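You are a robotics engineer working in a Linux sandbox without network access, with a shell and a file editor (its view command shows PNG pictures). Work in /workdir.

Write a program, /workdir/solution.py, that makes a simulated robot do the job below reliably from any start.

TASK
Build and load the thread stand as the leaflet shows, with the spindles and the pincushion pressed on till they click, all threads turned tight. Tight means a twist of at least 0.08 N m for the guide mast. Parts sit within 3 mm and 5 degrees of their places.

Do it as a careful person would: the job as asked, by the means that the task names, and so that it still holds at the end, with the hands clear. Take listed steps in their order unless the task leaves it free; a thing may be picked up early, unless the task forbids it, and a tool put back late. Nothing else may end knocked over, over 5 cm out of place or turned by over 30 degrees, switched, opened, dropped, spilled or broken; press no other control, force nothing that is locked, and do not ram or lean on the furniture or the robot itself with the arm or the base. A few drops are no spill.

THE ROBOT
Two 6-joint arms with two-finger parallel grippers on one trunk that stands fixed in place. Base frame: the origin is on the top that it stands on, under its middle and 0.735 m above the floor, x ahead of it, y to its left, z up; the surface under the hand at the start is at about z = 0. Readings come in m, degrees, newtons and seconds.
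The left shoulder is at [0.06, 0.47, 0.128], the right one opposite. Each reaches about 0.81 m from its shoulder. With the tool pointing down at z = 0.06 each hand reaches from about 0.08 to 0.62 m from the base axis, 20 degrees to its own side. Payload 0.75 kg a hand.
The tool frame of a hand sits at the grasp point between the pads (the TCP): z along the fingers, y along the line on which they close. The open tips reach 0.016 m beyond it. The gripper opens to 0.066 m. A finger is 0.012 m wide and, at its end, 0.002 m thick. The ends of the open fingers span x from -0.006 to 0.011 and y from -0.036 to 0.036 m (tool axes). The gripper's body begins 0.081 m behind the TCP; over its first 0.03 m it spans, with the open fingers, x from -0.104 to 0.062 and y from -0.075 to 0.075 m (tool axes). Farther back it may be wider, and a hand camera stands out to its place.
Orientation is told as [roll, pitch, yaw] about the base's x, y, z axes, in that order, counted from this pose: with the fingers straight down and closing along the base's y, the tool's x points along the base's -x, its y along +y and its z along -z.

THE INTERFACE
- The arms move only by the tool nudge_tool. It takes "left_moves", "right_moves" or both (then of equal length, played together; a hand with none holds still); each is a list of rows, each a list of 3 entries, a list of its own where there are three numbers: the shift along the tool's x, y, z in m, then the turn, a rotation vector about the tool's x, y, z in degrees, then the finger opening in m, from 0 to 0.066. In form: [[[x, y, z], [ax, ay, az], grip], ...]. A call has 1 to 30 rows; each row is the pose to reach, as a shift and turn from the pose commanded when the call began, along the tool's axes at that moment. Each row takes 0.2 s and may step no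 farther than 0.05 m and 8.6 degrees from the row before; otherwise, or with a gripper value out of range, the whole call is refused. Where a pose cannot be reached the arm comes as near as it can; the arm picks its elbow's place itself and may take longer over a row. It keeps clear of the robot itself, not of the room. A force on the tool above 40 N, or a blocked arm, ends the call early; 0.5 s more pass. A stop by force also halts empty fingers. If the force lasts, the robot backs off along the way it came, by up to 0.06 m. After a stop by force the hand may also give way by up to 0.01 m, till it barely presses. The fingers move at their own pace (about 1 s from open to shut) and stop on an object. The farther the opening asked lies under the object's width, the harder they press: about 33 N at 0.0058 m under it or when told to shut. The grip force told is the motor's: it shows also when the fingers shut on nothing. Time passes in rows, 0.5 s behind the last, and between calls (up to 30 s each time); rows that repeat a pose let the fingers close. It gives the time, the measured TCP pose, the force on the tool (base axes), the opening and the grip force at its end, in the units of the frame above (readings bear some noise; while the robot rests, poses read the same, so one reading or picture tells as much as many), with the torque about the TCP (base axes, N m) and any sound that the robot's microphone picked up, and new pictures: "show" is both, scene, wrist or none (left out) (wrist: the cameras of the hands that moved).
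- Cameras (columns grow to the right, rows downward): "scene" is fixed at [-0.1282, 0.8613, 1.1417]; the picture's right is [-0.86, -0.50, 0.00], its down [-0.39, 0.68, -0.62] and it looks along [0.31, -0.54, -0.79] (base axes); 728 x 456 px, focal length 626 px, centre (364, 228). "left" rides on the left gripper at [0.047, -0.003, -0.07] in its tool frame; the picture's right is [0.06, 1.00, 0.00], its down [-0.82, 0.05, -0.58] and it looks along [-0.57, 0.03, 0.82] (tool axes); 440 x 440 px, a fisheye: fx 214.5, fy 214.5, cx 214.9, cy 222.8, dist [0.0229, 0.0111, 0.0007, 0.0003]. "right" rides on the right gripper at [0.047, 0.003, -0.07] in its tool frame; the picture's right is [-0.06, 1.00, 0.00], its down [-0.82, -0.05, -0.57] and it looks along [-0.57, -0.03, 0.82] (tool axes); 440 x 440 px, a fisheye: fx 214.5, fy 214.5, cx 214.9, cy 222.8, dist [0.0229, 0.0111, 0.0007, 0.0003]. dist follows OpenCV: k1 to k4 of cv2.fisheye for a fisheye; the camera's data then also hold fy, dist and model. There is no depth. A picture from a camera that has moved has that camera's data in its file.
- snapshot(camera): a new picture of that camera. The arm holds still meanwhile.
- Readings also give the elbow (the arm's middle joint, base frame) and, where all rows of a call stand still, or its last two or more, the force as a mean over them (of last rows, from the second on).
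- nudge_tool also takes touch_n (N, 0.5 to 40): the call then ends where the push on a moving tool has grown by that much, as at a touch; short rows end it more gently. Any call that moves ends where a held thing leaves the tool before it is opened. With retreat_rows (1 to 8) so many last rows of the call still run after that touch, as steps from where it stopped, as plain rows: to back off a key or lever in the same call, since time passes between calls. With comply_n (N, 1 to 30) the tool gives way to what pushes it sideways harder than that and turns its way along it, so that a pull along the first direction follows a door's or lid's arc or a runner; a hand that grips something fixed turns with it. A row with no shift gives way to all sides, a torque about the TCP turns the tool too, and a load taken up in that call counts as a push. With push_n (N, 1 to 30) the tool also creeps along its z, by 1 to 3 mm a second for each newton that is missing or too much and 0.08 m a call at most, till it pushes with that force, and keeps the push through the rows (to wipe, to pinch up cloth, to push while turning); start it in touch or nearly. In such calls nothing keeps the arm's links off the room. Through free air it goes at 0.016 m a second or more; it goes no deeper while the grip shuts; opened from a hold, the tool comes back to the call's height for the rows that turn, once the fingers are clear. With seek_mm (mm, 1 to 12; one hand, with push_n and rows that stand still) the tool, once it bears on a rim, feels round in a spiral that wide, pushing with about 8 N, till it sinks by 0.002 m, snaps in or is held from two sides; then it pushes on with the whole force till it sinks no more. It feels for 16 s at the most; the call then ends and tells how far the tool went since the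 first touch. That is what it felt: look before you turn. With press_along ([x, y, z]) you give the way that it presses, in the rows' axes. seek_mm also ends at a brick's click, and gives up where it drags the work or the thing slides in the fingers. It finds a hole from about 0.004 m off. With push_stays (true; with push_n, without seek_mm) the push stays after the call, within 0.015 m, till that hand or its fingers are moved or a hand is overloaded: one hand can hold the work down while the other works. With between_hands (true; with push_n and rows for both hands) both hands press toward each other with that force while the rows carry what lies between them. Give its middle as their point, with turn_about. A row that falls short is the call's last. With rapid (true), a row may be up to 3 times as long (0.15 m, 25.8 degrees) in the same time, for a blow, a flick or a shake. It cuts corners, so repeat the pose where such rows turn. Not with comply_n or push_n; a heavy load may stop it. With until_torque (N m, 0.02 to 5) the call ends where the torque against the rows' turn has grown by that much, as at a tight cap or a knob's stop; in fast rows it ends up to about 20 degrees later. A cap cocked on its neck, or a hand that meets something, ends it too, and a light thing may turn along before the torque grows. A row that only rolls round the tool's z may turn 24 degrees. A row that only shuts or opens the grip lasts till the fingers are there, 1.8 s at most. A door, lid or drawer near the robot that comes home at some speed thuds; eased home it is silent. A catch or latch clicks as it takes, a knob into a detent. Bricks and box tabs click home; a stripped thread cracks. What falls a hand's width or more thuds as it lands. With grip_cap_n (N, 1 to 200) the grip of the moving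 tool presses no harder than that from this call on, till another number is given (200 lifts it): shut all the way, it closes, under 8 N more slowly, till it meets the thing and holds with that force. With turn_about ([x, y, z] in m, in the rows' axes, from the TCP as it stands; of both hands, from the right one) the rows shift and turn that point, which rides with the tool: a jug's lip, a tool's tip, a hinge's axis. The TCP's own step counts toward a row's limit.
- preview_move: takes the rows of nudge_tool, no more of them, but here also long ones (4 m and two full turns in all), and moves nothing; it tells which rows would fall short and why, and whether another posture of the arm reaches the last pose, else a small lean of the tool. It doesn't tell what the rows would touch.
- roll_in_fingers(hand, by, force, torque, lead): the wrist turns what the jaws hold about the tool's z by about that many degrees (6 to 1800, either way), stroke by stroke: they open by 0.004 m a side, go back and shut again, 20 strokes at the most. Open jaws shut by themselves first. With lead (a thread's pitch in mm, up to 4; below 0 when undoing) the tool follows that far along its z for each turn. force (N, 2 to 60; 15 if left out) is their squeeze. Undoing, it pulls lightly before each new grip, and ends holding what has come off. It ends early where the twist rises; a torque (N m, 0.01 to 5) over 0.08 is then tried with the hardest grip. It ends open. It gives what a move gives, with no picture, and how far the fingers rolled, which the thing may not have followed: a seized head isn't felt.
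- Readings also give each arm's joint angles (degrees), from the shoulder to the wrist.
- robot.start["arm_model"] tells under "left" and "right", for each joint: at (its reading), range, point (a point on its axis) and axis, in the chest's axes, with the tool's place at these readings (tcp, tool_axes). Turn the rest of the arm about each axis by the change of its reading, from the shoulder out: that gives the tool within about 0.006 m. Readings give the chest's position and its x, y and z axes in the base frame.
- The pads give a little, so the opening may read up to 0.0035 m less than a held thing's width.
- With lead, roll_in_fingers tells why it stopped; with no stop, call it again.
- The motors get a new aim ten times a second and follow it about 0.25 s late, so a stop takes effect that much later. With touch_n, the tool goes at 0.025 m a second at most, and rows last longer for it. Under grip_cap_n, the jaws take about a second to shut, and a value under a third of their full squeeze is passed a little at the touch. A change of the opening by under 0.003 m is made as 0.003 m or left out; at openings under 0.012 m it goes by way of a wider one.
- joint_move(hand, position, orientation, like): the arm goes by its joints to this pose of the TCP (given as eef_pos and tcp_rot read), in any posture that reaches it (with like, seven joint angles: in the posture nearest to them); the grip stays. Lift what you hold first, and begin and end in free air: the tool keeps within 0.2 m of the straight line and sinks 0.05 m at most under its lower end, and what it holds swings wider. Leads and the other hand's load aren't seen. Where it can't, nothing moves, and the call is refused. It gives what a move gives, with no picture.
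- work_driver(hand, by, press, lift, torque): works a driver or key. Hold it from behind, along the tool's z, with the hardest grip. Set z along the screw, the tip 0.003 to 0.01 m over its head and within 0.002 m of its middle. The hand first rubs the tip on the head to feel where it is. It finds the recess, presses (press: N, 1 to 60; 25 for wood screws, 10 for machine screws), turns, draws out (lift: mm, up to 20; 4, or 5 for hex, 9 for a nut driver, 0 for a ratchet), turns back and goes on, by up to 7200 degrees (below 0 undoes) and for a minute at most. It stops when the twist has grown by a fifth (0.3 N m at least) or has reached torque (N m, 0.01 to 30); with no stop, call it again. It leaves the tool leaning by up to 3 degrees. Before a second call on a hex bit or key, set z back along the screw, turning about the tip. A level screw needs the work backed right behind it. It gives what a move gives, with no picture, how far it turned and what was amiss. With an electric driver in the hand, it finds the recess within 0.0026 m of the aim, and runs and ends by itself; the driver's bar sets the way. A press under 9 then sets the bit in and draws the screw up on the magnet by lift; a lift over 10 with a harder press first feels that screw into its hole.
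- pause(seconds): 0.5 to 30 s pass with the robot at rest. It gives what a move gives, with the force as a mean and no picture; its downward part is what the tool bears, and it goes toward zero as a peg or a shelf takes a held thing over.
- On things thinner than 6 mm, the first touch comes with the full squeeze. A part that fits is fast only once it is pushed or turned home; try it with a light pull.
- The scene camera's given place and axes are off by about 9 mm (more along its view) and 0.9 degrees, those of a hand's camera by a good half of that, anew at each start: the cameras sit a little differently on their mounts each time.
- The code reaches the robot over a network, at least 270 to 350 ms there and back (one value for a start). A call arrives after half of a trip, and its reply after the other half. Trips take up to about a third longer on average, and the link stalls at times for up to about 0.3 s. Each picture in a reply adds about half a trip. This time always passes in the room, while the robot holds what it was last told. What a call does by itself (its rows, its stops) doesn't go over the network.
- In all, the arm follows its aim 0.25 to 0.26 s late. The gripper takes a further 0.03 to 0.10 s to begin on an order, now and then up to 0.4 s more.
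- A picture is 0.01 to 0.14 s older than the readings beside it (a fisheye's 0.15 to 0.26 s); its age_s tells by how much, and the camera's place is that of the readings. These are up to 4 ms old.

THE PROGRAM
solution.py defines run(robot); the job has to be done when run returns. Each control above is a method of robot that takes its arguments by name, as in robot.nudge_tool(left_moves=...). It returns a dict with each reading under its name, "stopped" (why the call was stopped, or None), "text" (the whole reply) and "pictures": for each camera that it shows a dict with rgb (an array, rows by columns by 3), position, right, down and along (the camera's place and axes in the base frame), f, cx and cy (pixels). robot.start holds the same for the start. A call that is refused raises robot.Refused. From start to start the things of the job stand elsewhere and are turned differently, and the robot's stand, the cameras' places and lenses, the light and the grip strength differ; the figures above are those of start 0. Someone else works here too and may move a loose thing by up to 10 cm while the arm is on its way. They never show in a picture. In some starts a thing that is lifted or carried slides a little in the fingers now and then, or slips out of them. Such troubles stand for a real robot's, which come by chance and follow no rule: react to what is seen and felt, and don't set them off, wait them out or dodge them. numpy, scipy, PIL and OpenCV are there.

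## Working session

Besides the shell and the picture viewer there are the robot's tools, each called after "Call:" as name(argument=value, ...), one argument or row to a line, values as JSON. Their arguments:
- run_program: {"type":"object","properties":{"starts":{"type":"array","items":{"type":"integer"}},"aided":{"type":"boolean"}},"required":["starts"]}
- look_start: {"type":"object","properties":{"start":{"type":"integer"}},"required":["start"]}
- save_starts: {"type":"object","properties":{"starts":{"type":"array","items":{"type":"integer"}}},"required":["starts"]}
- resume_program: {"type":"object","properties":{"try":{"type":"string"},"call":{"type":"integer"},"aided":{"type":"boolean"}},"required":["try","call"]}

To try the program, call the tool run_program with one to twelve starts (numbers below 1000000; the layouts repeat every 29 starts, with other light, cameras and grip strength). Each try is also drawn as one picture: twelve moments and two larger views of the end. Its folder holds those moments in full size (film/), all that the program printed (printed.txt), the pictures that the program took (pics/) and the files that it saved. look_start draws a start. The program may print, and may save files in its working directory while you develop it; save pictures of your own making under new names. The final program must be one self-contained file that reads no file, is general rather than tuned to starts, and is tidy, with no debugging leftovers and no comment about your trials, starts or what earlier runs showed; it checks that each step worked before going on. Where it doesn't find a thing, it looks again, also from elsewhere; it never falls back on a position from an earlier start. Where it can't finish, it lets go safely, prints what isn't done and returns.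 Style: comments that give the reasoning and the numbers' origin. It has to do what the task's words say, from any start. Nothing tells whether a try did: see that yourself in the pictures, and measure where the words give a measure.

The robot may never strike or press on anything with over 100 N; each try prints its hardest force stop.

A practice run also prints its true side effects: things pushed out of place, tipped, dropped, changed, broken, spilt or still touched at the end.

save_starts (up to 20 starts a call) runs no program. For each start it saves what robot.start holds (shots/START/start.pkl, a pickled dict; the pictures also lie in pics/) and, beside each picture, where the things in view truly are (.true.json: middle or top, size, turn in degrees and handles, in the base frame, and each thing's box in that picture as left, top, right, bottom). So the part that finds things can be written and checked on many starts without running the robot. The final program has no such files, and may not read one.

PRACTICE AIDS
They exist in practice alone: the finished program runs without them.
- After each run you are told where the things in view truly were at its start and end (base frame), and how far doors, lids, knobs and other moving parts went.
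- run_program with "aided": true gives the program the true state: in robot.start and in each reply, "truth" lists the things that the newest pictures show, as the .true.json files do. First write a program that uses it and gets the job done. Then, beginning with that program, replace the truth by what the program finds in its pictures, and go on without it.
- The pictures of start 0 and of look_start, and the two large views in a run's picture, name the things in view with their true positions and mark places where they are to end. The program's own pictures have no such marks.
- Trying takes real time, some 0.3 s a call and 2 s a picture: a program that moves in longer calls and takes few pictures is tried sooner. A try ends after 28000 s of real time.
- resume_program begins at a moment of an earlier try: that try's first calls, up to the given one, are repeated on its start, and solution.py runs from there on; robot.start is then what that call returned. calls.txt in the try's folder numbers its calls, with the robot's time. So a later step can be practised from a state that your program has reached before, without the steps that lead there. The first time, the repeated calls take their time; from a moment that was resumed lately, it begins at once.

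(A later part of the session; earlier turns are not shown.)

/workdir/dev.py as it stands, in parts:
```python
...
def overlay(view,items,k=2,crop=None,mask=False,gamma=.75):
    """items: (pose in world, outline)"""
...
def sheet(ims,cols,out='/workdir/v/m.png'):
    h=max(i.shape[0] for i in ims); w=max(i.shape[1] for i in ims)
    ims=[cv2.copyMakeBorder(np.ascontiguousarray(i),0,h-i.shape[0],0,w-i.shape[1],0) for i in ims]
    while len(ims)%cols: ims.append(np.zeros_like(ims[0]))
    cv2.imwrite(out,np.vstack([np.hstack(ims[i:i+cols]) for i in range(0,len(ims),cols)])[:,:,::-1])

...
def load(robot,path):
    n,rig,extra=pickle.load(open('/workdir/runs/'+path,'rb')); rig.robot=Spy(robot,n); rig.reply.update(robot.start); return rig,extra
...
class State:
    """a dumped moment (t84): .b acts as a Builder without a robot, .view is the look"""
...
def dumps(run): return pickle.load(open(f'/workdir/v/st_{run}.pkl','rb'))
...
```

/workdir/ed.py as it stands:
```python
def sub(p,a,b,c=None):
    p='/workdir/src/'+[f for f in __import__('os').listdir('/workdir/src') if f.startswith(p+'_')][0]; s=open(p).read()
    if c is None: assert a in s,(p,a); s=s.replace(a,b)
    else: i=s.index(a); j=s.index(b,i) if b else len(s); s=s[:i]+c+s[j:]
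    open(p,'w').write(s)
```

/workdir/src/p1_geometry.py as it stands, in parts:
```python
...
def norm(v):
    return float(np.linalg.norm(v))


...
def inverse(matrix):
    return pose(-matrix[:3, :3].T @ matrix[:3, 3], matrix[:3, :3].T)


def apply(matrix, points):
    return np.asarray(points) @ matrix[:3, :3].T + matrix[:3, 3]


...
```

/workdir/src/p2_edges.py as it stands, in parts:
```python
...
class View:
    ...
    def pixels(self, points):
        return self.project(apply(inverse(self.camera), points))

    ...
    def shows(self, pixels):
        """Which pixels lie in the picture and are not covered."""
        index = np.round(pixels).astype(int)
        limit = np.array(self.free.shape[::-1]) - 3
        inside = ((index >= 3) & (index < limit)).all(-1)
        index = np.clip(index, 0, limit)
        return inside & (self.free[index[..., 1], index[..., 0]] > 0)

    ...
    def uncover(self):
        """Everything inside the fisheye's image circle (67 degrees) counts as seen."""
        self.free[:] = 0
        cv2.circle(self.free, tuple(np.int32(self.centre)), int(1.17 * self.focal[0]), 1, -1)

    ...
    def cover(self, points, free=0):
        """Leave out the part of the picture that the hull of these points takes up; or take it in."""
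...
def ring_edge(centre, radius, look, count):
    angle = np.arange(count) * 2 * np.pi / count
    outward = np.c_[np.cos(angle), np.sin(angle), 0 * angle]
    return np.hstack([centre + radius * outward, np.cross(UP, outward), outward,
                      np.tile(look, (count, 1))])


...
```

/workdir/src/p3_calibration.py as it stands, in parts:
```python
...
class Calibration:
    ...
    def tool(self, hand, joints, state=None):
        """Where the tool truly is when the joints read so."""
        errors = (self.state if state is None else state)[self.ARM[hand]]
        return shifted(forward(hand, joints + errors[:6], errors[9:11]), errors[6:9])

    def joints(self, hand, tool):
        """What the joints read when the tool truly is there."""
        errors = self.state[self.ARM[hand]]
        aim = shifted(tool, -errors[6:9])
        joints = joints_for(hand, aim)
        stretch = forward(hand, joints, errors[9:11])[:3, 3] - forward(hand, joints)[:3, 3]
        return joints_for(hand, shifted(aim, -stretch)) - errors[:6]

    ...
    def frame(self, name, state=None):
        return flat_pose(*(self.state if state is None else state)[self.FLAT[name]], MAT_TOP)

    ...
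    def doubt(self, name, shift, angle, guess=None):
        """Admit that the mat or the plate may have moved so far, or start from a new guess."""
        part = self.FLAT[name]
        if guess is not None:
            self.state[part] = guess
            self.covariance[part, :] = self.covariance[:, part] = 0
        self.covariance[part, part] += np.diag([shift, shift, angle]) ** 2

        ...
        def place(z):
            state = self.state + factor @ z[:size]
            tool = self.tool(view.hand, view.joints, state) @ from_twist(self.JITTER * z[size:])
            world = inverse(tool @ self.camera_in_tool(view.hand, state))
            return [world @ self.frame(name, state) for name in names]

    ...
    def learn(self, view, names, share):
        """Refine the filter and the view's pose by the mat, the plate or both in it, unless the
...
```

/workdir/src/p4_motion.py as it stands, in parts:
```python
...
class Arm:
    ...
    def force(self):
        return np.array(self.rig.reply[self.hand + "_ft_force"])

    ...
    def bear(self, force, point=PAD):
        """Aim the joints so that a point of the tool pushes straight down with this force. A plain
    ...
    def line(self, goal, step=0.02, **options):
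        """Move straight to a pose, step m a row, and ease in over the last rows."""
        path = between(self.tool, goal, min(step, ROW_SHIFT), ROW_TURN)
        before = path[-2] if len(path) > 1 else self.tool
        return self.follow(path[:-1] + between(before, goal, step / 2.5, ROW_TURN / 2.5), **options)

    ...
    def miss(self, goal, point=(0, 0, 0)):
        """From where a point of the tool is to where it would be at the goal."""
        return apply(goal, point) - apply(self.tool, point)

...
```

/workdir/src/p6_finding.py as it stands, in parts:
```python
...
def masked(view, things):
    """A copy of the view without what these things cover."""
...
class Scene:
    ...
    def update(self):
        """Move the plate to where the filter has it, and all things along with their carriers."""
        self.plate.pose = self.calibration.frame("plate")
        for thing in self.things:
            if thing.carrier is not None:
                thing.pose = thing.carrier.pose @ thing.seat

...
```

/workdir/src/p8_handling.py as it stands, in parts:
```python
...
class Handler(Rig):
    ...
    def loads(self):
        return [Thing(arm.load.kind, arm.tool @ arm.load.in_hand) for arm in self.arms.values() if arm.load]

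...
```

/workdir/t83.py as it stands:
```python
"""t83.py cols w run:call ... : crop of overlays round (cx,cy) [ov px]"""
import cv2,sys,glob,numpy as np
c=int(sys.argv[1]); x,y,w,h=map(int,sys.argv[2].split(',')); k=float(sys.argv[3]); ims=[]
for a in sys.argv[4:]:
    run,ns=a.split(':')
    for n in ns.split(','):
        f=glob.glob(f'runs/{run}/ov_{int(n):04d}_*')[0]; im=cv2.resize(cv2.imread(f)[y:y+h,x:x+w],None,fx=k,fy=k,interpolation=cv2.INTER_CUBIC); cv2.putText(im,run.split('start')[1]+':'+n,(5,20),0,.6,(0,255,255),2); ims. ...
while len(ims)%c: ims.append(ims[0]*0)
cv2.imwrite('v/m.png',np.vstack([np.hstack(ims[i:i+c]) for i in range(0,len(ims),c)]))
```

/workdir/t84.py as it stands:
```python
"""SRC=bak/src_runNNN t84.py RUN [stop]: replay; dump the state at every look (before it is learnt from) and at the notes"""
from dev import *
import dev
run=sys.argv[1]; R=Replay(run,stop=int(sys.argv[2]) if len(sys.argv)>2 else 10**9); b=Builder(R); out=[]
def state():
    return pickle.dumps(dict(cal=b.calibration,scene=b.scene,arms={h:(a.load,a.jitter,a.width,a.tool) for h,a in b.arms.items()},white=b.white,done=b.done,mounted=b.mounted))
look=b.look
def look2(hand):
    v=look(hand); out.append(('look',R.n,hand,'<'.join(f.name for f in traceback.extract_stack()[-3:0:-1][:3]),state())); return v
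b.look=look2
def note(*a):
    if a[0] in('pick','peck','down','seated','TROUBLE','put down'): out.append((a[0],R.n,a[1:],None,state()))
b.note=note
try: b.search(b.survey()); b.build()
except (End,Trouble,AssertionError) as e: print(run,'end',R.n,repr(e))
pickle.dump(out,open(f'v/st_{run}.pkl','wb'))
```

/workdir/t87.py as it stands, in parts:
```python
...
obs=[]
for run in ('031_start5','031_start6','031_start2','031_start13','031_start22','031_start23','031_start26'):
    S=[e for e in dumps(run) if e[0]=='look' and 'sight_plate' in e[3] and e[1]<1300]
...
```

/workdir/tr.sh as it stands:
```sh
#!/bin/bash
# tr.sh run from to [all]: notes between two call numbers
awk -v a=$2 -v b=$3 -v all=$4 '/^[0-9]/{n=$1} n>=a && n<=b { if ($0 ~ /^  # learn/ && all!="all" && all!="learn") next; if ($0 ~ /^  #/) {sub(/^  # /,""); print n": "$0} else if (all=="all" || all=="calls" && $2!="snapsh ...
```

```bash
cd /workdir && cat > t88.py <<'E'
"""t88.py RUN a b: rerun the filter with the present code over dumped looks; offsets at the pecks by the new estimate"""
from dev import *
import dev
run=sys.argv[1]; a,z=int(sys.argv[2]),int(sys.argv[3]); cal=None; last=None; line=[]
dev.DEBUG=lambda *x: line.append('N%s'%x[2].round(1)) if x[:2]==('note','nudged') else None
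for e in dumps(run):
    if not a<=e[1]<=z or e[0] not in('look','peck','pick'): continue
    s=State(run,e); b=s.b; old=b.calibration; var=np.diag(old.covariance)[37:]
    if cal is None: cal=copy.deepcopy(old); last=var
    if e[0]=='look':
        if (var>last*1.3).any(): cal.covariance[37:,37:]+=np.diag(np.maximum(var-last,0))
        last=var; b.calibration=cal; b.scene.calibration=cal; b.scene.update(); v=s.view; b.learn(v)
        if 'sight_plate' in s.ctx and v.faces_plate and not v.shows_plate:
            cal.doubt('plate',.008,.05); line.append('?%d'%s.n if b.learn(v) else 'LOST%d'%s.n)
    elif e[0]=='pick': print(' '.join(line)); line=['%d %s %s:'%(e[1],*e[2][:2])]
    else:
        arm=s.arm; j=old.joints(arm.hand,arm.tool@inverse(arm.jitter)); foot=(cal.tool(arm.hand,j)@v.jitter@arm.load.in_hand)[:3,3]
        p=apply(inverse(cal.frame('plate')),foot); st=min((t for t in STEPS if t.kind.name==arm.load.kind.name),key=lambda t:norm((t.place-p)[:2])); sunk=float(e[2][3].split()[1])
        line.append('(%.1f,%.1f)%s'%(*((p-st.place)[:2]/MM),'OK' if sunk>st.dip/MM else '%.0f'%((st.place[2]+st.entry-p[2])/MM)))
print(' '.join(line)); print('plate',cal.state[37:]*[1e3,1e3,57.3],'old',old.state[37:]*[1e3,1e3,57.3])
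E
(python3 t88.py 031_start26 800 1560 > /tmp/a.txt; python3 t88.py 031_start2 880 1400 >> /tmp/a.txt) & (python3 t88.py 031_start22 1000 2400; python3 t88.py 031_start23 990 2280) > /tmp/b.txt; wait; cat /tmp/a.txt /tmp/b.txt
```

```text
Traceback (most recent call last):
  File "/workdir/t88.py", line 12, in <module>
    last=var; b.calibration=cal; b.scene.calibration=cal; b.scene.update(); v=s.view; b.learn(v)
                                                                                      ~~~~~~~^^^
  File "/workdir/src/p8_handling.py", line 143, in learn
    shown = (self.calibration.learn(clear, ["mat", "plate"], share) or self.calibration.learn(clear, ["plate"], 0.8)
             ~~~~~~~~~~~~~~~~~~~~~~^^^^^^^^^^^^^^^^^^^^^^^^^^^^^^^^
  File "/workdir/src/p3_calibration.py", line 157, in learn
    view.jitter = from_twist(self.JITTER * fit.z[size:])
                                                 ^^^^
NameError: name 'size' is not defined. Did you mean: 'slice'?
Traceback (most recent call last):
  File "/workdir/t88.py", line 12, in <module>
    last=var; b.calibration=cal; b.scene.calibration=cal; b.scene.update(); v=s.view; b.learn(v)
                                                                                      ~~~~~~~^^^
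  File "/workdir/src/p8_handling.py", line 143, in learn
    shown = (self.calibration.learn(clear, ["mat", "plate"], share) or self.calibration.learn(clear, ["plate"], 0.8)
             ~~~~~~~~~~~~~~~~~~~~~~^^^^^^^^^^^^^^^^^^^^^^^^^^^^^^^^
  File "/workdir/src/p3_calibration.py", line 157, in learn
    view.jitter = from_twist(self.JITTER * fit.z[size:])
                                                 ^^^^
NameError: name 'size' is not defined. Did you mean: 'slice'?
Traceback (most recent call last):
  File "/workdir/t88.py", line 17, in <module>
    arm=s.arm; j=old.joints(arm.hand,arm.tool@inverse(arm.jitter)); foot=(cal.tool(arm.hand,j)@v.jitter@arm.load.in_hand)[:3,3]
                                                                                               ^
NameError: name 'v' is not defined
Traceback (most recent call last):
  File "/workdir/t88.py", line 12, in <module>
    last=var; b.calibration=cal; b.scene.calibration=cal; b.scene.update(); v=s.view; b.learn(v)
                                                                                      ~~~~~~~^^^
  File "/workdir/src/p8_handling.py", line 143, in learn
    shown = (self.calibration.learn(clear, ["mat", "plate"], share) or self.calibration.learn(clear, ["plate"], 0.8)
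             ~~~~~~~~~~~~~~~~~~~~~~^^^^^^^^^^^^^^^^^^^^^^^^^^^^^^^^
  File "/workdir/src/p3_calibration.py", line 157, in learn
    view.jitter = from_twist(self.JITTER * fit.z[size:])
                                                 ^^^^
NameError: name 'size' is not defined. Did you mean: 'slice'?
```

```bash
cd /workdir && sed -i 's/        view.jitter = from_twist(self.JITTER \* fit.z\[size:\])/        view.jitter = from_twist(self.JITTER * fit.z[-6:])/' src/p3_calibration.py && sed -i "s/^    else:$/    elif 'v' in globals():/" t88.py
(python3 t88.py 031_start26 800 1560 > /tmp/a.txt; python3 t88.py 031_start2 880 1400 >> /tmp/a.txt) & (python3 t88.py 031_start22 1000 2400; python3 t88.py 031_start23 990 2280) > /tmp/b.txt; wait; cat /tmp/a.txt /tmp/b.txt
```

```text
821 blue cone right: (-1.9,-7.0)OK
889 blue cone right: (-2.3,-5.0)OK (1.3,-0.7)1 (-2.6,1.0)OK
971 beige cone right: (0.6,0.1)-2 (-2.0,1.3)1 (0.2,-5.0)OK (-0.2,0.4)1 (-7.5,1.2)OK
1127 pink cone right:
1152 pink cone left: (0.3,1.5)OK
1203 blue bobbin right: (0.6,-4.9)0 (-0.1,-4.4)0 (0.3,-5.5)-1 (0.8,-4.1)0 (-0.8,-5.0)-0 (1.0,-4.8)-0 N[ 2.7 -2.7 -0.1] (0.1,1.2)-0 (-0.2,-2.2)-0 (2.1,0.4)0 (-1.2,0.7)-4 (1.5,-2.0)-0 (0.9,0.4)-0 (-2.0,-1.5)0 (1.9,-0.9)-0 (-1.3,-0.1)-0 (1.0,-2.1)-0 (1.8,0.2)-0 (-2.3,-0.3)-0 (2.1,-2.2)0 (0.3,1.1)-2 N[-2.7  2.9  0. ] N[ 2.6 -2.9 -0. ] (0.2,-0.8)-0
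plate [321.67  58.57  40.93] old [321.64  58.19  41.04]

914 blue bobbin right:
949 blue bobbin left: (0.2,0.2)OK
995 beige bobbin right:
1024 beige bobbin left: (-0.4,0.2)OK
1107 pink bobbin right:
1136 pink bobbin left: (0.3,0.1)OK
1184 guide bar left: (-0.1,0.0)1 (-0.2,0.9)-1 (-0.3,-0.7)1 LOST1239 (-2.0,-0.3)8 N[ 1.1  0.3 -0.3] LOST1278 LOST1287 LOST1298 LOST1309 LOST1318 LOST1322 LOST1332 LOST1334 ?1343 LOST1356 ?1358 (-0.2,-0.1)0 LOST1369
plate [307.62 166.97 103.56] old [307.58 167.19 104.35]

1019 pink cone right: (-0.5,0.4)0 (-0.7,1.7)OK
1090 blue bobbin right:
1119 blue bobbin left: (-0.3,1.2)OK
1174 beige bobbin right:
1205 beige bobbin left: (0.5,0.9)1 (-0.6,0.8)OK
1275 pink bobbin right: N[ 1.  -0.2  0.3]
1306 pink bobbin left: (1.1,-1.5)2 (-0.5,-0.6)0 (0.1,-1.5)1 (1.0,-0.3)1 (-0.7,0.0)2 (0.5,-0.4)-2 (0.4,1.1)3 N[-5.8  0.6 -2. ] (1.4,7.2)2 (2.9,9.0)2 (-0.3,7.6)1 N[ 0.1  1.7 -0.1] (3.0,6.0)2 (3.8,8.7)2 (1.0,6.9)2 (3.4,8.4)4 (2.3,8.3)4 (4.1,6.1)1 (4.2,8.5)2 ?1615 (1.3,8.7)-1 (5.6,7.4)2 (4.2,9.0)4 LOST1664 (2.6,9.0)5 (1.2,8.9)1 (2.3,8.9)-3 (2.8,9.1)5 (-1.1,-0.7)1 (1.5,-0.2)-3 (0.7,0.2)1 (1.0,-1.5)1 (-0.4,0.2)2 (-1.1,0.3)1 (1.5,-2.4)2 (-0.4,0.8)2 (-0.7,-0.6)2 (3.2,-0.1)-3 (-1.4,0.8)2 (-0.5,-1.8)2 (1.6,1.0)2 (-1.4,0.3)2 (2.4,-2.9)2 (-0.3,2.8)2 (-0.9,0.2)2 (0.3,-0.7)2 (-0.6,-2.0)2 (1.1,1.0)3 (-0.0,-0.2)-1 (1.4,-0.7)2 (-0.7,0.9)3 (0.4,-1.0)-0 (2.7,0.7)3 (-2.1,-1.0)2 (1.5,-0.8)1 (-0.1,1.0)0 (-5.3,-6.3)OK N[ 2.6 -0.2  0.1] N[-3.  -1.5 -0. ] N[2.9 1.6 0.2] N[ 2.1 -1.9  1.4]
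2329 pink bobbin left: N[-4.6  1.2 -1.8] (1.4,0.0)-1 (1.4,1.0)-2 (2.2,-1.0)-1 (2.3,0.4)-1 (0.3,0.1)-1
plate [281.64 178.46 -91.12] old [281.77 177.33 -91.11]
N[-3.1 -2.6  0.2]
997 pink cone left: (1.6,-0.3)OK
1046 blue bobbin right: (-0.4,-0.8)OK
1093 beige bobbin right: N[-2.6 -2.5 -0.4]
1122 beige bobbin left: N[2.8 1.5 0.3] (0.8,-1.5)1 (0.2,-0.4)1 (0.3,-2.1)-1 (-0.1,-1.3)0 (-0.6,-1.5)1 (0.1,-1.8)1 (0.4,-0.4)1 (-1.9,-3.1)-0 (1.1,-1.7)1 (-1.1,-0.7)1 (0.7,-3.1)-2 (0.1,-0.9)1 (-1.4,-2.6)0 (1.9,-1.6)-1 (-0.6,-0.2)1 (-0.5,-3.6)-1 (1.6,-0.9)-3 (-1.6,-1.6)1 (2.4,-2.7)1 (1.1,0.5)1 (-1.4,-3.0)1 (-0.6,-1.8)1 (0.6,-2.0)0 (1.0,-0.6)1 (-0.8,-0.2)1 (1.0,-2.4)1 (0.8,-0.8)-1 (-0.7,-3.0)-1 (1.6,-1.1)-2 (-0.1,-0.8)2 (1.5,-2.6)1 (0.0,0.5)1 (-0.6,-3.4)-3 (1.8,-1.5)1 (-0.7,0.6)2 (-0.6,-3.6)-1 (0.8,-1.2)1 (-1.9,-1.0)1 (1.8,-3.3)1 (-0.5,0.5)2 (-0.1,-2.0)-1 (-0.2,-1.4)-0 (-0.6,-2.5)-1 (1.9,-1.0)-1 (-1.3,-2.2)-1 (1.8,-2.5)-1 (0.6,-0.3)OK
1987 pink bobbin right:
2015 pink bobbin left:
2045 pink bobbin left: (-0.1,-0.7)-1 (-0.8,-0.6)-1 (0.2,-1.0)-1 (-0.3,0.4)1 (-1.5,-1.5)-1 (0.8,-1.4)-1 (0.2,0.9)OK
2183 guide bar left: (-0.6,-0.2)-1 (-0.6,0.4)-1 (-0.6,-1.0)1 (1.0,1.2)OK
plate [299.67 109.33  77.02] old [299.76 109.13  77.13]
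```

```bash
cd /workdir && W=150 ./tr.sh 031_start26 821 843 all | grep -v "learn \[" | cut -c1-170; W=150 ./tr.sh 031_start5 886 906 all | grep -v "learn \[" | grep -v "^[0-9]* {'left: 1}" | cut -c1-170
```

```text
821 {'right: 1} t1373.5 [571.2 -342.3 61.8] [1.3, -13.6, 8.1] F[4.4, 0.0, 1.5] T[-0.04, 0.17, -0.04] w51.2 f0 
821: learn creep [0.7 0.16 -0.18] behind 0.0 True [4.4 0. 1.5]
821: pick blue cone right [0.7 0.16 -0.18] lean 14
822 {'right: 1} t1375.0 [571.3 -342.3 60.7] [1.4, -13.8, 8.1] F[2.5, 0.7, 0.1] T[0.03, -0.07, -0.01] w35.8 f33 
823 {'right: 12} t1378.2 [569.9 -343.5 130.2] [0.9, -13.1, 7.6] F[1.3, 0.5, -5.2] T[0.1, -0.15, 0.0] w35.8 f32 
824 snapshot {'camera': 'right'} 
824: in hand blue cone [0.2 -0. -0.9 0.4 -0.3 -0. ] 0.68 0.68
825 {'right: 24} t1386.0 [269.7 16.2 192.7] [0.0, -28.1, 100.3] F[5.6, 10.0, 0.4] T[-0.21, 0.01, 0.05] w35.8 f33 
826 snapshot {'camera': 'right'} 
826: in hand blue cone [-0.2 -0. 0. 0. 0. -0. ] 0.72 0.72
827 {'right: 7} t1390.1 [270.8 16.2 172.8] [0.3, -28.1, 100.0] F[1.1, 1.3, 2.3] T[-0.2, 0.03, 0.07] w35.8 f33 
828 snapshot {'camera': 'right'} 
828: in hand blue cone [-0.1 -0. 0. 0. -0. -0. ] 0.70 0.70
829 {'right: 6} t1393.9 [270.7 16.7 158.3] [0.4, -28.0, 99.7] F[0.4, -0.6, 2.2] T[-0.17, 0.0, 0.11] w35.8 f33 
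830 snapshot {'camera': 'right'} 
831 {'right: 1} t1395.5 [270.5 16.7 157.9] [0.4, -28.0, 99.7] F[0.8, 1.3, -0.1] T[0.07, -0.16, -0.07] w35.8 f33 
831: learn creep [-0.53 0.17 -4.14] behind 0.0 False [0.8 1.3 -0.1]
832 {'right: 1} t1396.7 [269.1 16.8 156.4] [0.8, -28.2, 99.6] F[2.7, 4.1, 2.0] T[-0.17, 0.01, 0.08] w35.8 f33 
832: learn creep [1.17 -0.08 -2.69] behind 0.0 False [2.7 4.1 2. ]
833 {'right: 1} t1397.8 [268.9 16.7 155.2] [0.8, -28.2, 99.6] F[2.3, 3.0, 2.8] T[-0.13, 0.15, 0.08] w35.8 f33 
833: learn creep [1.35 0.03 -1.49] behind 0.0 False [2.3 3. 2.8]
834 {'right: 1} t1398.9 [269.9 16.8 152.8] [0.3, -28.2, 99.8] F[3.4, 5.6, 1.6] T[-0.13, 0.21, 0.06] w35.8 f33 
834: learn creep [-0.11 -0.09 0.94] behind 0.0 True [3.4 5.6 1.6]
835 {'right: 1} t1400.0 [270. 16.8 152.7] [0.3, -28.3, 99.8] F[2.6, 3.1, 1.4] T[-0.09, 0.18, 0.06] w35.8 f33 
835: learn creep [-0.21 -0.18 1.02] behind 0.7 True [2.6 3.1 1.4]
836 {'right: 1} t1401.0 [269.9 16.7 152.6] [0.3, -28.3, 99.8] F[0.3, 0.5, 0.2] T[-0.04, 0.07, -0.01] w35.8 f33 
836: learn creep [-0.11 -0.08 1.12] behind 1.4 True [0.3 0.5 0.2]
837 {'right: 1} t1402.1 [270.2 16.9 152.4] [0.2, -28.3, 99.8] F[2.0, 3.1, 1.7] T[-0.13, 0.16, 0.04] w35.8 f33 
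837: learn creep [-0.5 -0.28 1.33] behind 2.0 True [2. 3.1 1.7]
838 {'right: 1} t1403.2 [270.3 16.6 152.1] [0.2, -28.3, 99.9] F[2.7, 3.4, 1.3] T[-0.13, 0.12, 0.04] w35.8 f33 
838: learn creep [-0.6 0.01 1.63] behind 2.5 True [2.7 3.4 1.3]
839 {'right: 1} t1404.3 [270.4 16.7 152. ] [0.1, -28.3, 100.0] F[0.5, 1.7, 1.5] T[-0.15, 0.12, 0.09] w35.8 f33 
839: learn creep [-0.78 -0.1 1.73] behind 3.2 True [0.5 1.7 1.5]
840 {'right: 3} t1405.8 [272.2 11.8 142.4] [-0.3, -26.5, 100.4] F[-0.9, -1.0, 1.5] T[0.18, -0.06, -0.06] w35.8 f33 
841 {'right: 2} t1407.0 [272.2 11.7 141.9] [-0.3, -26.5, 100.4] F[-2.0, -3.0, -2.1] T[0.2, -0.1, -0.06] w35.8 f33 
841: peck blue cone 0 [-1.94 -6.9 ] sunk 11.5 [-2. -3. -2.1]
842 {'right: 17, 'touch_n': 14} t1411.1 [272. 16.1 107. ] [-0.8, -28.4, 100.2] F[-0.7, -0.1, 0.9] T[0.18, -0.04, -0.07] w35.5 f33 STOP:stopped in row 
842: TROUBLE the blue cone sticks on its way down
842: checkpoint trouble9_842 842
843 {'left: 1} t1412.3 [341.9 363.8 266.1] [1.0, -1.2, 1.0] F[0.1, -0.3, 0.0] T[-0.01, -0.05, -0.02] w15.0 f0 
886: learn creep [0.05 0.3 0.97] behind 3.1 True [0.8 -1.1 1.4]
886: peck beige cone 0 [-0.27 0.13] sunk 1.0 [0.8 -1.1 1.4]
887 {'left: 5} t1511.6 [331.1 159.2 175.3] [3.1, 0.0, -50.1] F[1.3, -1.4, -4.0] T[-0.18, -0.1, -0.01] w36.7 f31 
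888 {'left: 2} t1513.0 [330. 158.1 175.8] [2.8, 0.0, -50.0] F[-0.4, 0.1, -1.7] T[0.01, 0.0, -0.03] w36.7 f31 
889 snapshot {'camera': 'left'} 
889: in hand beige cone [0. -0. 0. 0.1 0. -0. ] 0.81 0.81
890 {'left: 5} t1516.7 [330.4 156. 163.3] [2.9, 0.1, -50.1] F[0.4, -0.2, 2.7] T[0.13, 0.23, -0.01] w36.7 f31 
891 snapshot {'camera': 'left'} 
892: learn creep [-0.56 -0.24 -2.74] behind 0.0 False [2.7 -4.5 1.6]
893: learn creep [-0.64 -0.17 -0.83] behind 0.0 False [3.9 -5.1 1.1]
894: learn creep [-0.29 0.3 -0.43] behind 0.4 True [4.4 -4. 1.9]
895: learn creep [-0.1 0.49 -0.33] behind 1.1 True [2.8 -4.1 1.7]
896: learn creep [-0.1 0.59 -0.13] behind 1.7 True [3.1 -3.6 1.8]
897: learn creep [-0.27 0.56 0.68] behind 1.7 True [4.2 -3.2 2. ]
898: learn creep [-0.07 0.26 1.28] behind 1.9 True [4.4 -4.1 1.6]
899: learn creep [-0.08 0.16 1.68] behind 2.3 True [3.4 -3.4 2.8]
900: learn creep [-0.15 0.43 2.78] behind 2.0 True [3.3 -4. 1.6]
901: learn creep [-0.05 0.33 2.98] behind 2.6 True [3.6 -3. 1.5]
902: learn creep [-0.32 0.69 3.09] behind 3.3 True [1.3 -2.5 1.2]
903 {'left: 2} t1531.0 [328.9 156. 150.8] [3.1, 0.3, -50.1] F[-2.7, 1.5, -0.7] T[-0.22, -0.11, -0.01] w36.7 f31 
904 {'left: 2} t1532.2 [328.5 155.9 150.5] [3.1, 0.4, -50.1] F[-0.1, 1.1, -1.9] T[0.03, 0.1, -0.03] w36.7 f31 
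904: peck beige cone 1 [-1.89 3.28] sunk 7.3 [-0.1 1.1 -1.9]
905 {'left: 18, 'touch_n': 14} t1536.1 [329.7 156.1 109.6] [3.3, 0.4, -50.1] F[-3.9, 3.4, -0.6] T[-0.16, -0.17, -0.01] w36.8 f31 STOP:stopped in row 1
905: TROUBLE the beige cone sticks on its way down
905: checkpoint trouble10_905 905
906 {'right: 1} t1537.5 [340.5 -359.5 263.4] [0.7, -0.9, -0.4] F[4.5, 1.5, 3.7] T[-0.02, 0.2, 0.02] w65.9 f0 
```

```bash
cd /workdir && cat > t89.py <<'E'
"""pecks: the creep's last state and the outcome"""
import re,glob,sys,numpy as np,collections
nums=lambda s:[float(x) for x in re.findall(r'-?\d+\.?\d*',s)]
T=collections.defaultdict(list)
for f in sorted(glob.glob('runs/%s_start*/trace.txt'%sys.argv[1])):
    C=[]; cnt=collections.Counter()
    for l in open(f):
        if l[0].isdigit(): n=int(l.split()[0])
        if 'learn creep' in l: C.append((n,*nums(l)))
        elif 'snapshot' in l: C=[]
        elif l.startswith('  # peck') and C:
            k=l[9:].split('[')[0].split()[-2]; cnt[k]+=1; sunk=nums(l.split('sunk')[1])[0]; c=np.array(C); f0=np.median(c[:-1,7]) if len(c)>1 else 0
            if cnt[k]<25: T[k].append((c[-1,3],c[-1,4],c[-1,7]-f0,sunk,n-c[-1,0]))
for k,a in T.items():
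    a=np.array(a); print(k,len(a),'pushed:',' '.join('%.1f(b%.1f,f%.1f)>%.0f'%tuple(r[:4]) for r in a if r[4]>0))
    m=(a[:,4]==0)&(a[:,1]>2.7); print('   stalled by lag:',' '.join('%.1f/%.1f'%(r[0],r[2]) for r in a[m]))
    m=(a[:,4]==0)&(a[:,1]<=2.7)&(a[:,3]<2); print('   by force:',' '.join('%.1f'%r[0] for r in a[m]))
E
python3 t89.py 031
```

```text
mast 31 pushed: 
   stalled by lag: 3.7/-0.5 0.2/1.6 2.2/0.3 0.5/1.2 1.4/2.2 0.9/-0.2 3.9/1.5 2.2/2.9 4.4/2.0 -2.1/0.6 1.2/0.8 2.5/0.0
   by force: 0.7 0.1 -2.2 0.6 -0.3 -2.4 0.1 0.2
pincushion 17 pushed: 2.6(b3.1,f0.9)>6
   stalled by lag: -1.7/0.6 5.2/0.5 5.7/4.1 0.2/1.7 -1.9/0.3 -0.1/1.0 4.8/0.8 -0.9/3.5 -1.5/5.0 4.5/0.7
   by force: 0.6 0.3 0.8 -1.6
spindle 48 pushed: 2.6(b2.8,f0.5)>5 2.7(b3.1,f0.3)>7 1.9(b3.5,f1.4)>4
   stalled by lag: 6.5/0.0 3.6/0.8 1.1/-0.2 -1.8/0.8 1.1/1.3 -0.8/1.5 -0.5/1.7 4.9/1.9 -0.4/1.2 -0.6/2.8 3.7/0.9 4.0/1.1
   by force: -0.2 -0.9 -1.1 -0.9 -1.1 -1.5 -0.0 -0.7 1.2 -0.1 -0.1 0.9 0.5 0.1 0.1 -0.7 0.0 -1.0 -0.1
holder 33 pushed: 2.0(b2.8,f0.0)>9 2.6(b3.1,f0.8)>6 1.6(b3.3,f0.0)>8 1.6(b3.0,f-0.3)>7 4.4(b3.3,f0.3)>6 3.2(b3.0,f0.9)>7 3.0(b2.9,f0.8)>12 4.2(b3.2,f-1.8)>9 3.9(b3.2,f0.1)>10 2.7(b3.5,f0.8)>8 2.3(b3.3,f1.1)>5
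   stalled by lag: 0.5/4.7 6.6/0.9 -1.7/2.0 0.3/1.0 0.2/-1.0 -0.4/4.1 -0.6/5.4 6.5/0.2 6.5/0.3 -1.5/-0.4 5.6/0.6 -2.1/2.6 5.4/1.1 0.1/0.7
   by force: -0.0 1.1 -0.8
cone 40 pushed: 4.1(b3.1,f0.8)>18 2.7(b2.9,f0.1)>15 1.9(b2.9,f-0.3)>6 1.7(b3.2,f0.0)>12 3.7(b2.8,f0.6)>14 4.7(b3.1,f0.1)>12 4.4(b2.8,f0.3)>8 3.1(b3.3,f-0.4)>7 2.3(b3.6,f-0.3)>19
   stalled by lag: 7.1/-0.5 7.5/1.1 0.2/1.4 5.1/0.2 1.4/0.5 -1.9/-0.6 0.8/-0.7 1.0/0.0 1.0/1.2 8.0/0.1 -1.5/-0.2 -0.0/-0.2 1.1/1.0 0.3/0.5 7.1/-0.4 5.3/-0.7
   by force: 
bobbin 93 pushed: 3.0(b3.0,f0.4)>7 2.3(b3.1,f1.3)>5 2.4(b2.8,f0.9)>2 1.7(b2.3,f2.7)>2 1.6(b3.3,f2.7)>1 1.7(b3.0,f0.8)>2 1.6(b2.5,f2.7)>4 2.3(b3.2,f1.2)>3 2.7(b2.9,f0.3)>3 3.2(b2.9,f0.9)>4 3.8(b3.1,f0.1)>9 2.8(b3.0,f2.1)>6 1.6(b3.1,f0.3)>5
   stalled by lag: 1.1/0.6 6.3/1.1 0.1/-0.0 1.5/1.6 -1.6/1.5 1.4/0.8 -1.2/2.2 -0.8/-0.8 0.3/1.2 0.9/4.2 -0.1/1.3 0.8/-0.4 -2.0/1.2 0.8/4.5 0.1/0.5 -1.1/0.8 0.8/1.6 -0.5/1.9 -2.6/0.3 0.9/0.6 0.1/0.4 -0.1/2.2 -0.8/0.6 -0.3/2.1 -0.5/5.0 -0.5/2.0 -4.1/-0.1 -0.3/5.3 -2.1/-0.9 -0.5/2.6 0.4/2.7 -0.6/-1.6 -1.8/-0.7 -0.6/1.9 1.5/0.1 7.1/1.5
   by force: 1.4 1.3 1.2 1.5 1.5 0.4 1.4 1.4 1.3 0.6 0.8 1.0 1.0 1.3 1.2 1.3 1.4 0.0 -0.1 -0.2 -0.3 -0.4 -0.1 -0.2 -0.5 -0.3 -0.4 -0.4 -0.2 -0.4 -0.2 -0.5 -0.6 -1.0 -0.8 -0.5
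bar 35 pushed: 1.6(b1.6,f2.5)>4 3.1(b3.0,f1.1)>6 7.6(b1.9,f5.2)>8 5.0(b2.9,f0.2)>10 2.8(b3.1,f0.2)>7 1.6(b3.2,f1.1)>5 2.9(b1.9,f2.3)>7 7.9(b3.0,f0.8)>12 1.8(b3.0,f3.5)>5
   stalled by lag: 1.4/2.5 -0.6/0.6 1.1/3.2 -0.8/0.4 0.4/-0.4 -1.7/1.5 -1.1/0.3 -1.4/-0.3 -1.1/0.9 1.2/5.1 0.2/6.4 -0.7/1.3 -0.3/-0.8
   by force: -2.5 1.4 1.0 1.0 0.9 1.5 -0.8 0.9 1.4 1.3 0.6
```

```bash
cd /workdir && python3 - <<'E'
from ed import sub
sub('p8','''            # The vertical force reads steadily to about 1 N as long as the hand keeps sinking.
            meets = arm.force[2] > (np.median(forces) + 2.5 if behind > 0.001 else max(forces[0], 0) + 12)
            if centred and miss[2] > depth or behind > 0.0028 or meets:
''','''            # The vertical force reads steadily to about 1 N as long as the hand keeps sinking. Past
            # the goal, friction on a chamfer may have to be overcome.
            push = 5 if miss[2] > 0.0012 else 2.5
            meets = arm.force[2] > (np.median(forces) + push if behind > 0.001 else max(forces[0], 0) + 12)
            if centred and miss[2] > depth or behind > 0.0035 + 0.001 * push or meets:
''')
sub('p9','''            if kind is not MAST and 0.0015 < sunk < step.dip:''','''            self.note("peck"''','')
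E
python3 pk.py 031_start13 1330 1700; echo; python3 pk.py 031_start2 1170 1400 | cut -c1-600; W=170 ./tr.sh 031_start13 1380 1700 | grep -v "in hand" | tail -42 | cut -c1-150
```

```text
1 -1 1 8 IH[ 0.3 0. -0.2 -0. -3.8 -0. ] 0.62 0.88 1 1 10 d-3 seat0.8/.06 seat0.8/.03 seat1.0/.03 !!1483 the guide bar isn't in its place seat0.0/.00 seat0.4/.09 seat0.9/.06 !!1539 no guide bar is found seat0.0/.00 seat0.4/.11 seat0.6/.07 !!1598 no guide bar is found seat0.0/.00 seat0.2/.10 seat0.7/.06 !!1658 no guide bar is found seat0.0/.00 seat0.4/.10 seat0.8/.06 !!1670 no hand can move the guide bar !!1672 no hand can move the guide bar !!1674 no hand can move the guide bar !!1676 no hand can move the guide bar !!1678 no hand can move the guide bar !!1680 no hand can move the guide bar

d-1 seat2.0/.75 | 1184 GuiBarL0 1 -1 2 !!1239 the base is no longer where it was IH[-0. -0. -0. -0.2 5. -0.3] 0.42 0.86 7 !!1267 the base is no longer where it was !!1278 the base is no longer where it was !!1287 the base is no longer where it was !!1298 the base is no longer where it was !!1309 the base is no longer where it was !!1322 the base is no longer where it was !!1334 the base is no longer where it was !!1345 the base is no longer where it was 0 !!1369 the base is no longer where it was
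1613: found guide bar [312.46 172.14 27.5 ] tilt 0 merit 0.34
1616: found guide bar [312.36 180.25 27.5 ] tilt 0 merit 0.33
1618: found guide bar [312.36 180.25 27.5 ] tilt 0 merit 0.33
1620: found guide bar [312.84 178.76 27.5 ] tilt 0 merit 0.30
1623: found guide bar [312.84 178.76 27.5 ] tilt 0 merit 0.31
1626: found guide bar [312.91 178.67 27.5 ] tilt 0 merit 0.33
1629: found guide bar [312.91 178.66 27.5 ] tilt 0 merit 0.32
1631: found guide bar [312.91 178.67 27.5 ] tilt 0 merit 0.32
1633: found guide bar [312.91 178.67 27.5 ] tilt 0 merit 0.33
1635: found guide bar [312.91 178.67 27.5 ] tilt 0 merit 0.33
1638: found guide bar [312.86 178.72 27.5 ] tilt 0 merit 0.33
1642: found guide bar [312.86 178.72 27.5 ] tilt 0 merit 0.33
1646: found guide bar [312.86 178.72 27.5 ] tilt 0 merit 0.33
1648: found guide bar [312.86 178.72 27.5 ] tilt 0 merit 0.33
1651: found guide bar [312.88 178.7 27.5 ] tilt 0 merit 0.32
1654: found guide bar [312.88 178.7 27.5 ] tilt 0 merit 0.32
1656: found guide bar [312.87 178.6 27.5 ] tilt 0 merit 0.31
1658: found guide bar [312.87 178.6 27.5 ] tilt 0 merit 0.31
1658: TROUBLE no guide bar is found
1658: checkpoint trouble15_1658 1658
1660: seated guide bar [0. 0. 0.] 0.00
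1665: seated guide bar [0.08 -0.33 0.09] 0.10
1668: seated guide bar [0.27 -0.59 -0.46] 0.06
1670: found guide bar [313.02 171.66 27.5 ] tilt 0 merit 0.46
1670: fetch guide bar None inf/0.8
1670: TROUBLE no hand can move the guide bar
1670: checkpoint trouble15_1670 1670
1672: fetch guide bar None inf/0.1
1672: TROUBLE no hand can move the guide bar
1672: checkpoint trouble15_1672 1672
1674: fetch guide bar None inf/0.5
1674: TROUBLE no hand can move the guide bar
1674: checkpoint trouble15_1674 1674
1676: fetch guide bar None inf/0.6
1676: TROUBLE no hand can move the guide bar
1676: checkpoint trouble15_1676 1676
1678: fetch guide bar None inf/0.1
1678: TROUBLE no hand can move the guide bar
1678: checkpoint trouble15_1678 1678
1680: fetch guide bar None inf/0.8
1680: TROUBLE no hand can move the guide bar
1680: checkpoint trouble15_1680 1680
```

```bash
cd /workdir && ls runs/031_start13/ov_1[34]*bar* | xargs -n1 basename | cut -c4-7 | tr '\n' ' '; ls runs/031_start2/ov_1[12]*bar* | xargs -n1 basename | cut -c4-7 | tr '\n' ' '; W=170 ./tr.sh 031_start13 1300 1483 | grep -v "in hand" | cut -c1-130
```

```text
1314 1329 1344 1357 1382 1417 1435 1455 1478 1480 1483 1488 1491 1176 1178 1187 1189 1191 1208 1226 1248 1250 1276 1296 1311: peck guide bar 2 [-0.84 -2.29] sunk 6.5 [-1.8 1.4 -1.4]
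1326: peck guide bar 3 [1.37 1.18] sunk -2.5 [1.8 -4.2 2.5]
1341: peck guide bar 4 [-1.08 -0.76] sunk 1.4 [4. -6.1 6.7]
1354: peck guide bar 5 [0.98 -0.82] sunk -0.6 [2.8 -3.8 2.3]
1379: peck guide bar 6 [-0.28 2.23] sunk 1.0 [3.6 -4.8 7.1]
1414: peck guide bar 7 [-0.66 -1.17] sunk 7.7 [-0.6 1.2 -0.1]
1432: peck guide bar 8 [1.72 0.88] sunk 1.0 [3.3 -4.2 3.7]
1452: peck guide bar 9 [-0.76 1.51] sunk 0.9 [3.1 -4. 5.2]
1473: peck guide bar 10 [0.89 -4.1 ] sunk 10.1 [-0.5 1.2 -0.5]
1474: down guide bar [-0.81 0.68 -2.8 ] [1.1 -3.1 3.3]
1478: seated guide bar [-0.61 0.35 -0.44] 0.06
1480: seated guide bar [-0.06 -0.51 0.63] 0.03
1483: seated guide bar [-0.66 0.38 0.58] 0.03
1483: TROUBLE the guide bar isn't in its place
1483: checkpoint trouble15_1483 1483
```

```bash
cd /workdir && python3 t83.py 3 0,0,880,880 0.55 031_start13:1314,1455,1478 031_start2:1191,1248,1296
```

```text
(no output)
```

View /workdir/v/m.png

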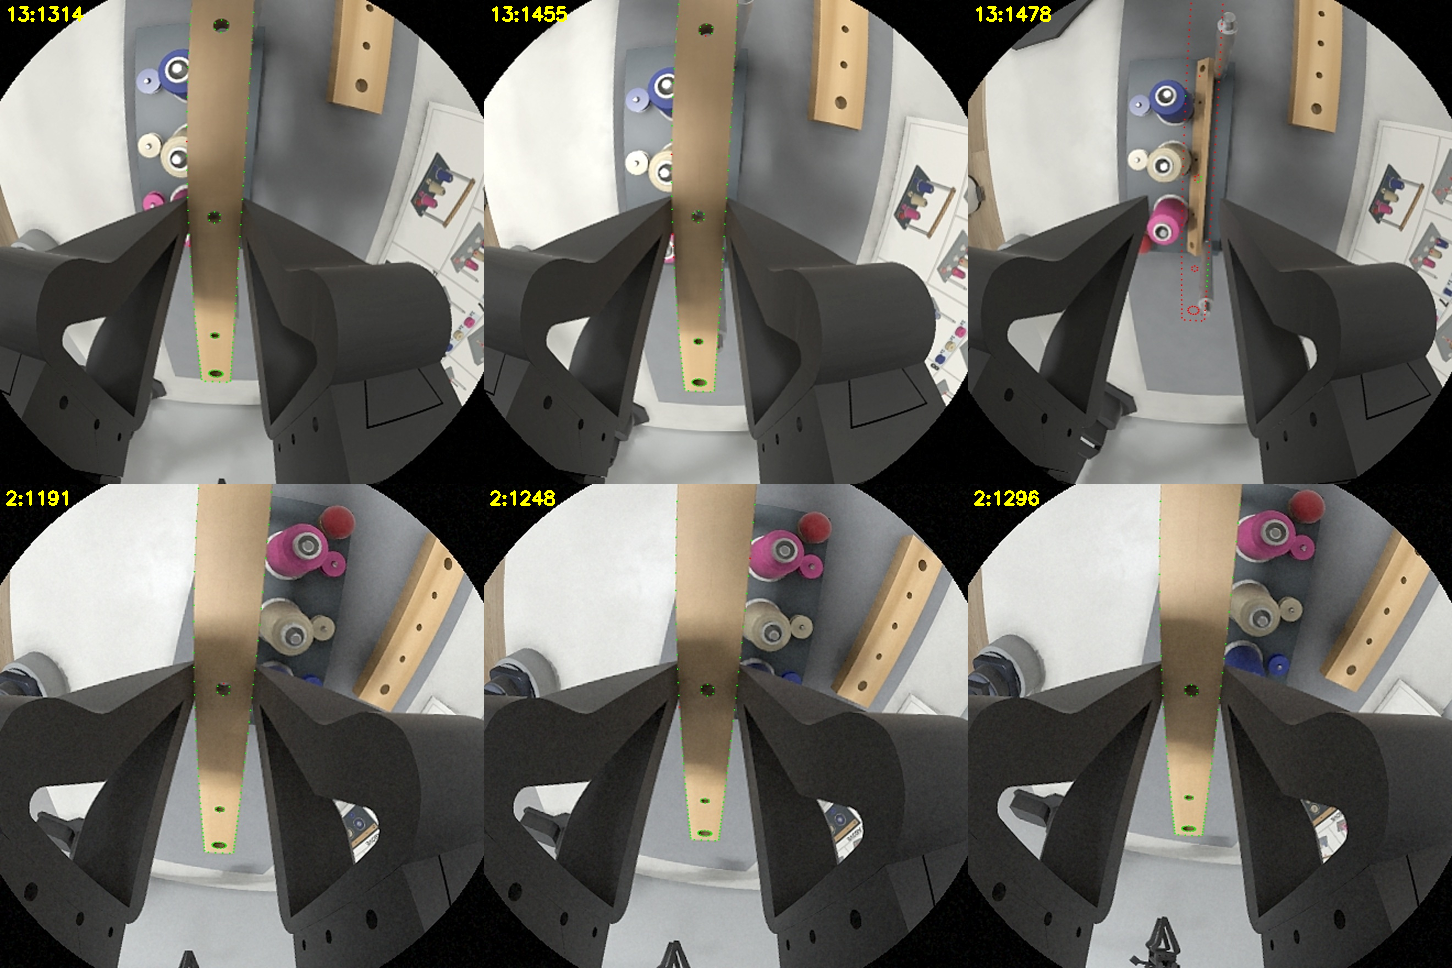

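```bash
cd /workdir && cat > t90.py <<'E'
from dev import *
ims=[]
for run in ('031_start5','031_start6','031_start2','031_start22','031_start23'):
  for kind,cnt in ((MAST,4),(SPINDLE,4)):
    C=[]
    for s in (State(run,e) for e in [e for e in dumps(run) if e[0]=='look' and 500<e[1]<1500][::3]):
        v=s.view; v.cover(np.zeros((0,3)))
        for t in s.b.mounted.values():
            top=apply(t.pose,2*kind.middle); d=norm(v.camera[:3,3]-top)
            if t.kind is kind and .07<d<.22 and masked(v,s.b.loads()).shows(v.pixels(top)) and norm(v.pixels(top)-220)<190: C.append((s,t,d))
    for s,t,d in [C[i] for i in np.linspace(0,len(C)-1,cnt).astype(int)]:
        v=s.view; s.b.learn(v); c=v.pixels(apply(t.pose,2*kind.middle-.005*UP)); v.uncover()
        im=np.ascontiguousarray(overlay(v,[],k=4,crop=(*c,22),gamma=.65)); 
        for r,z in ((2.4,149.3),(5.5,136)) if kind is MAST else ((2.8,90),):
            for q in v.pixels(apply(t.pose,ring_edge(z*MM*UP,r*MM,DARKER,8)[:,:3])): cv2.circle(im,tuple(np.int32((q-c+22)*4)),1,(255,0,0),-1)
        cv2.putText(im,'%s:%d %d'%(run[9:],s.n,d*1e3),(3,14),0,.45,(255,255,0),1); ims.append(im)
sheet(ims,8)
E
python3 t90.py
```

```text
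(no output)
```

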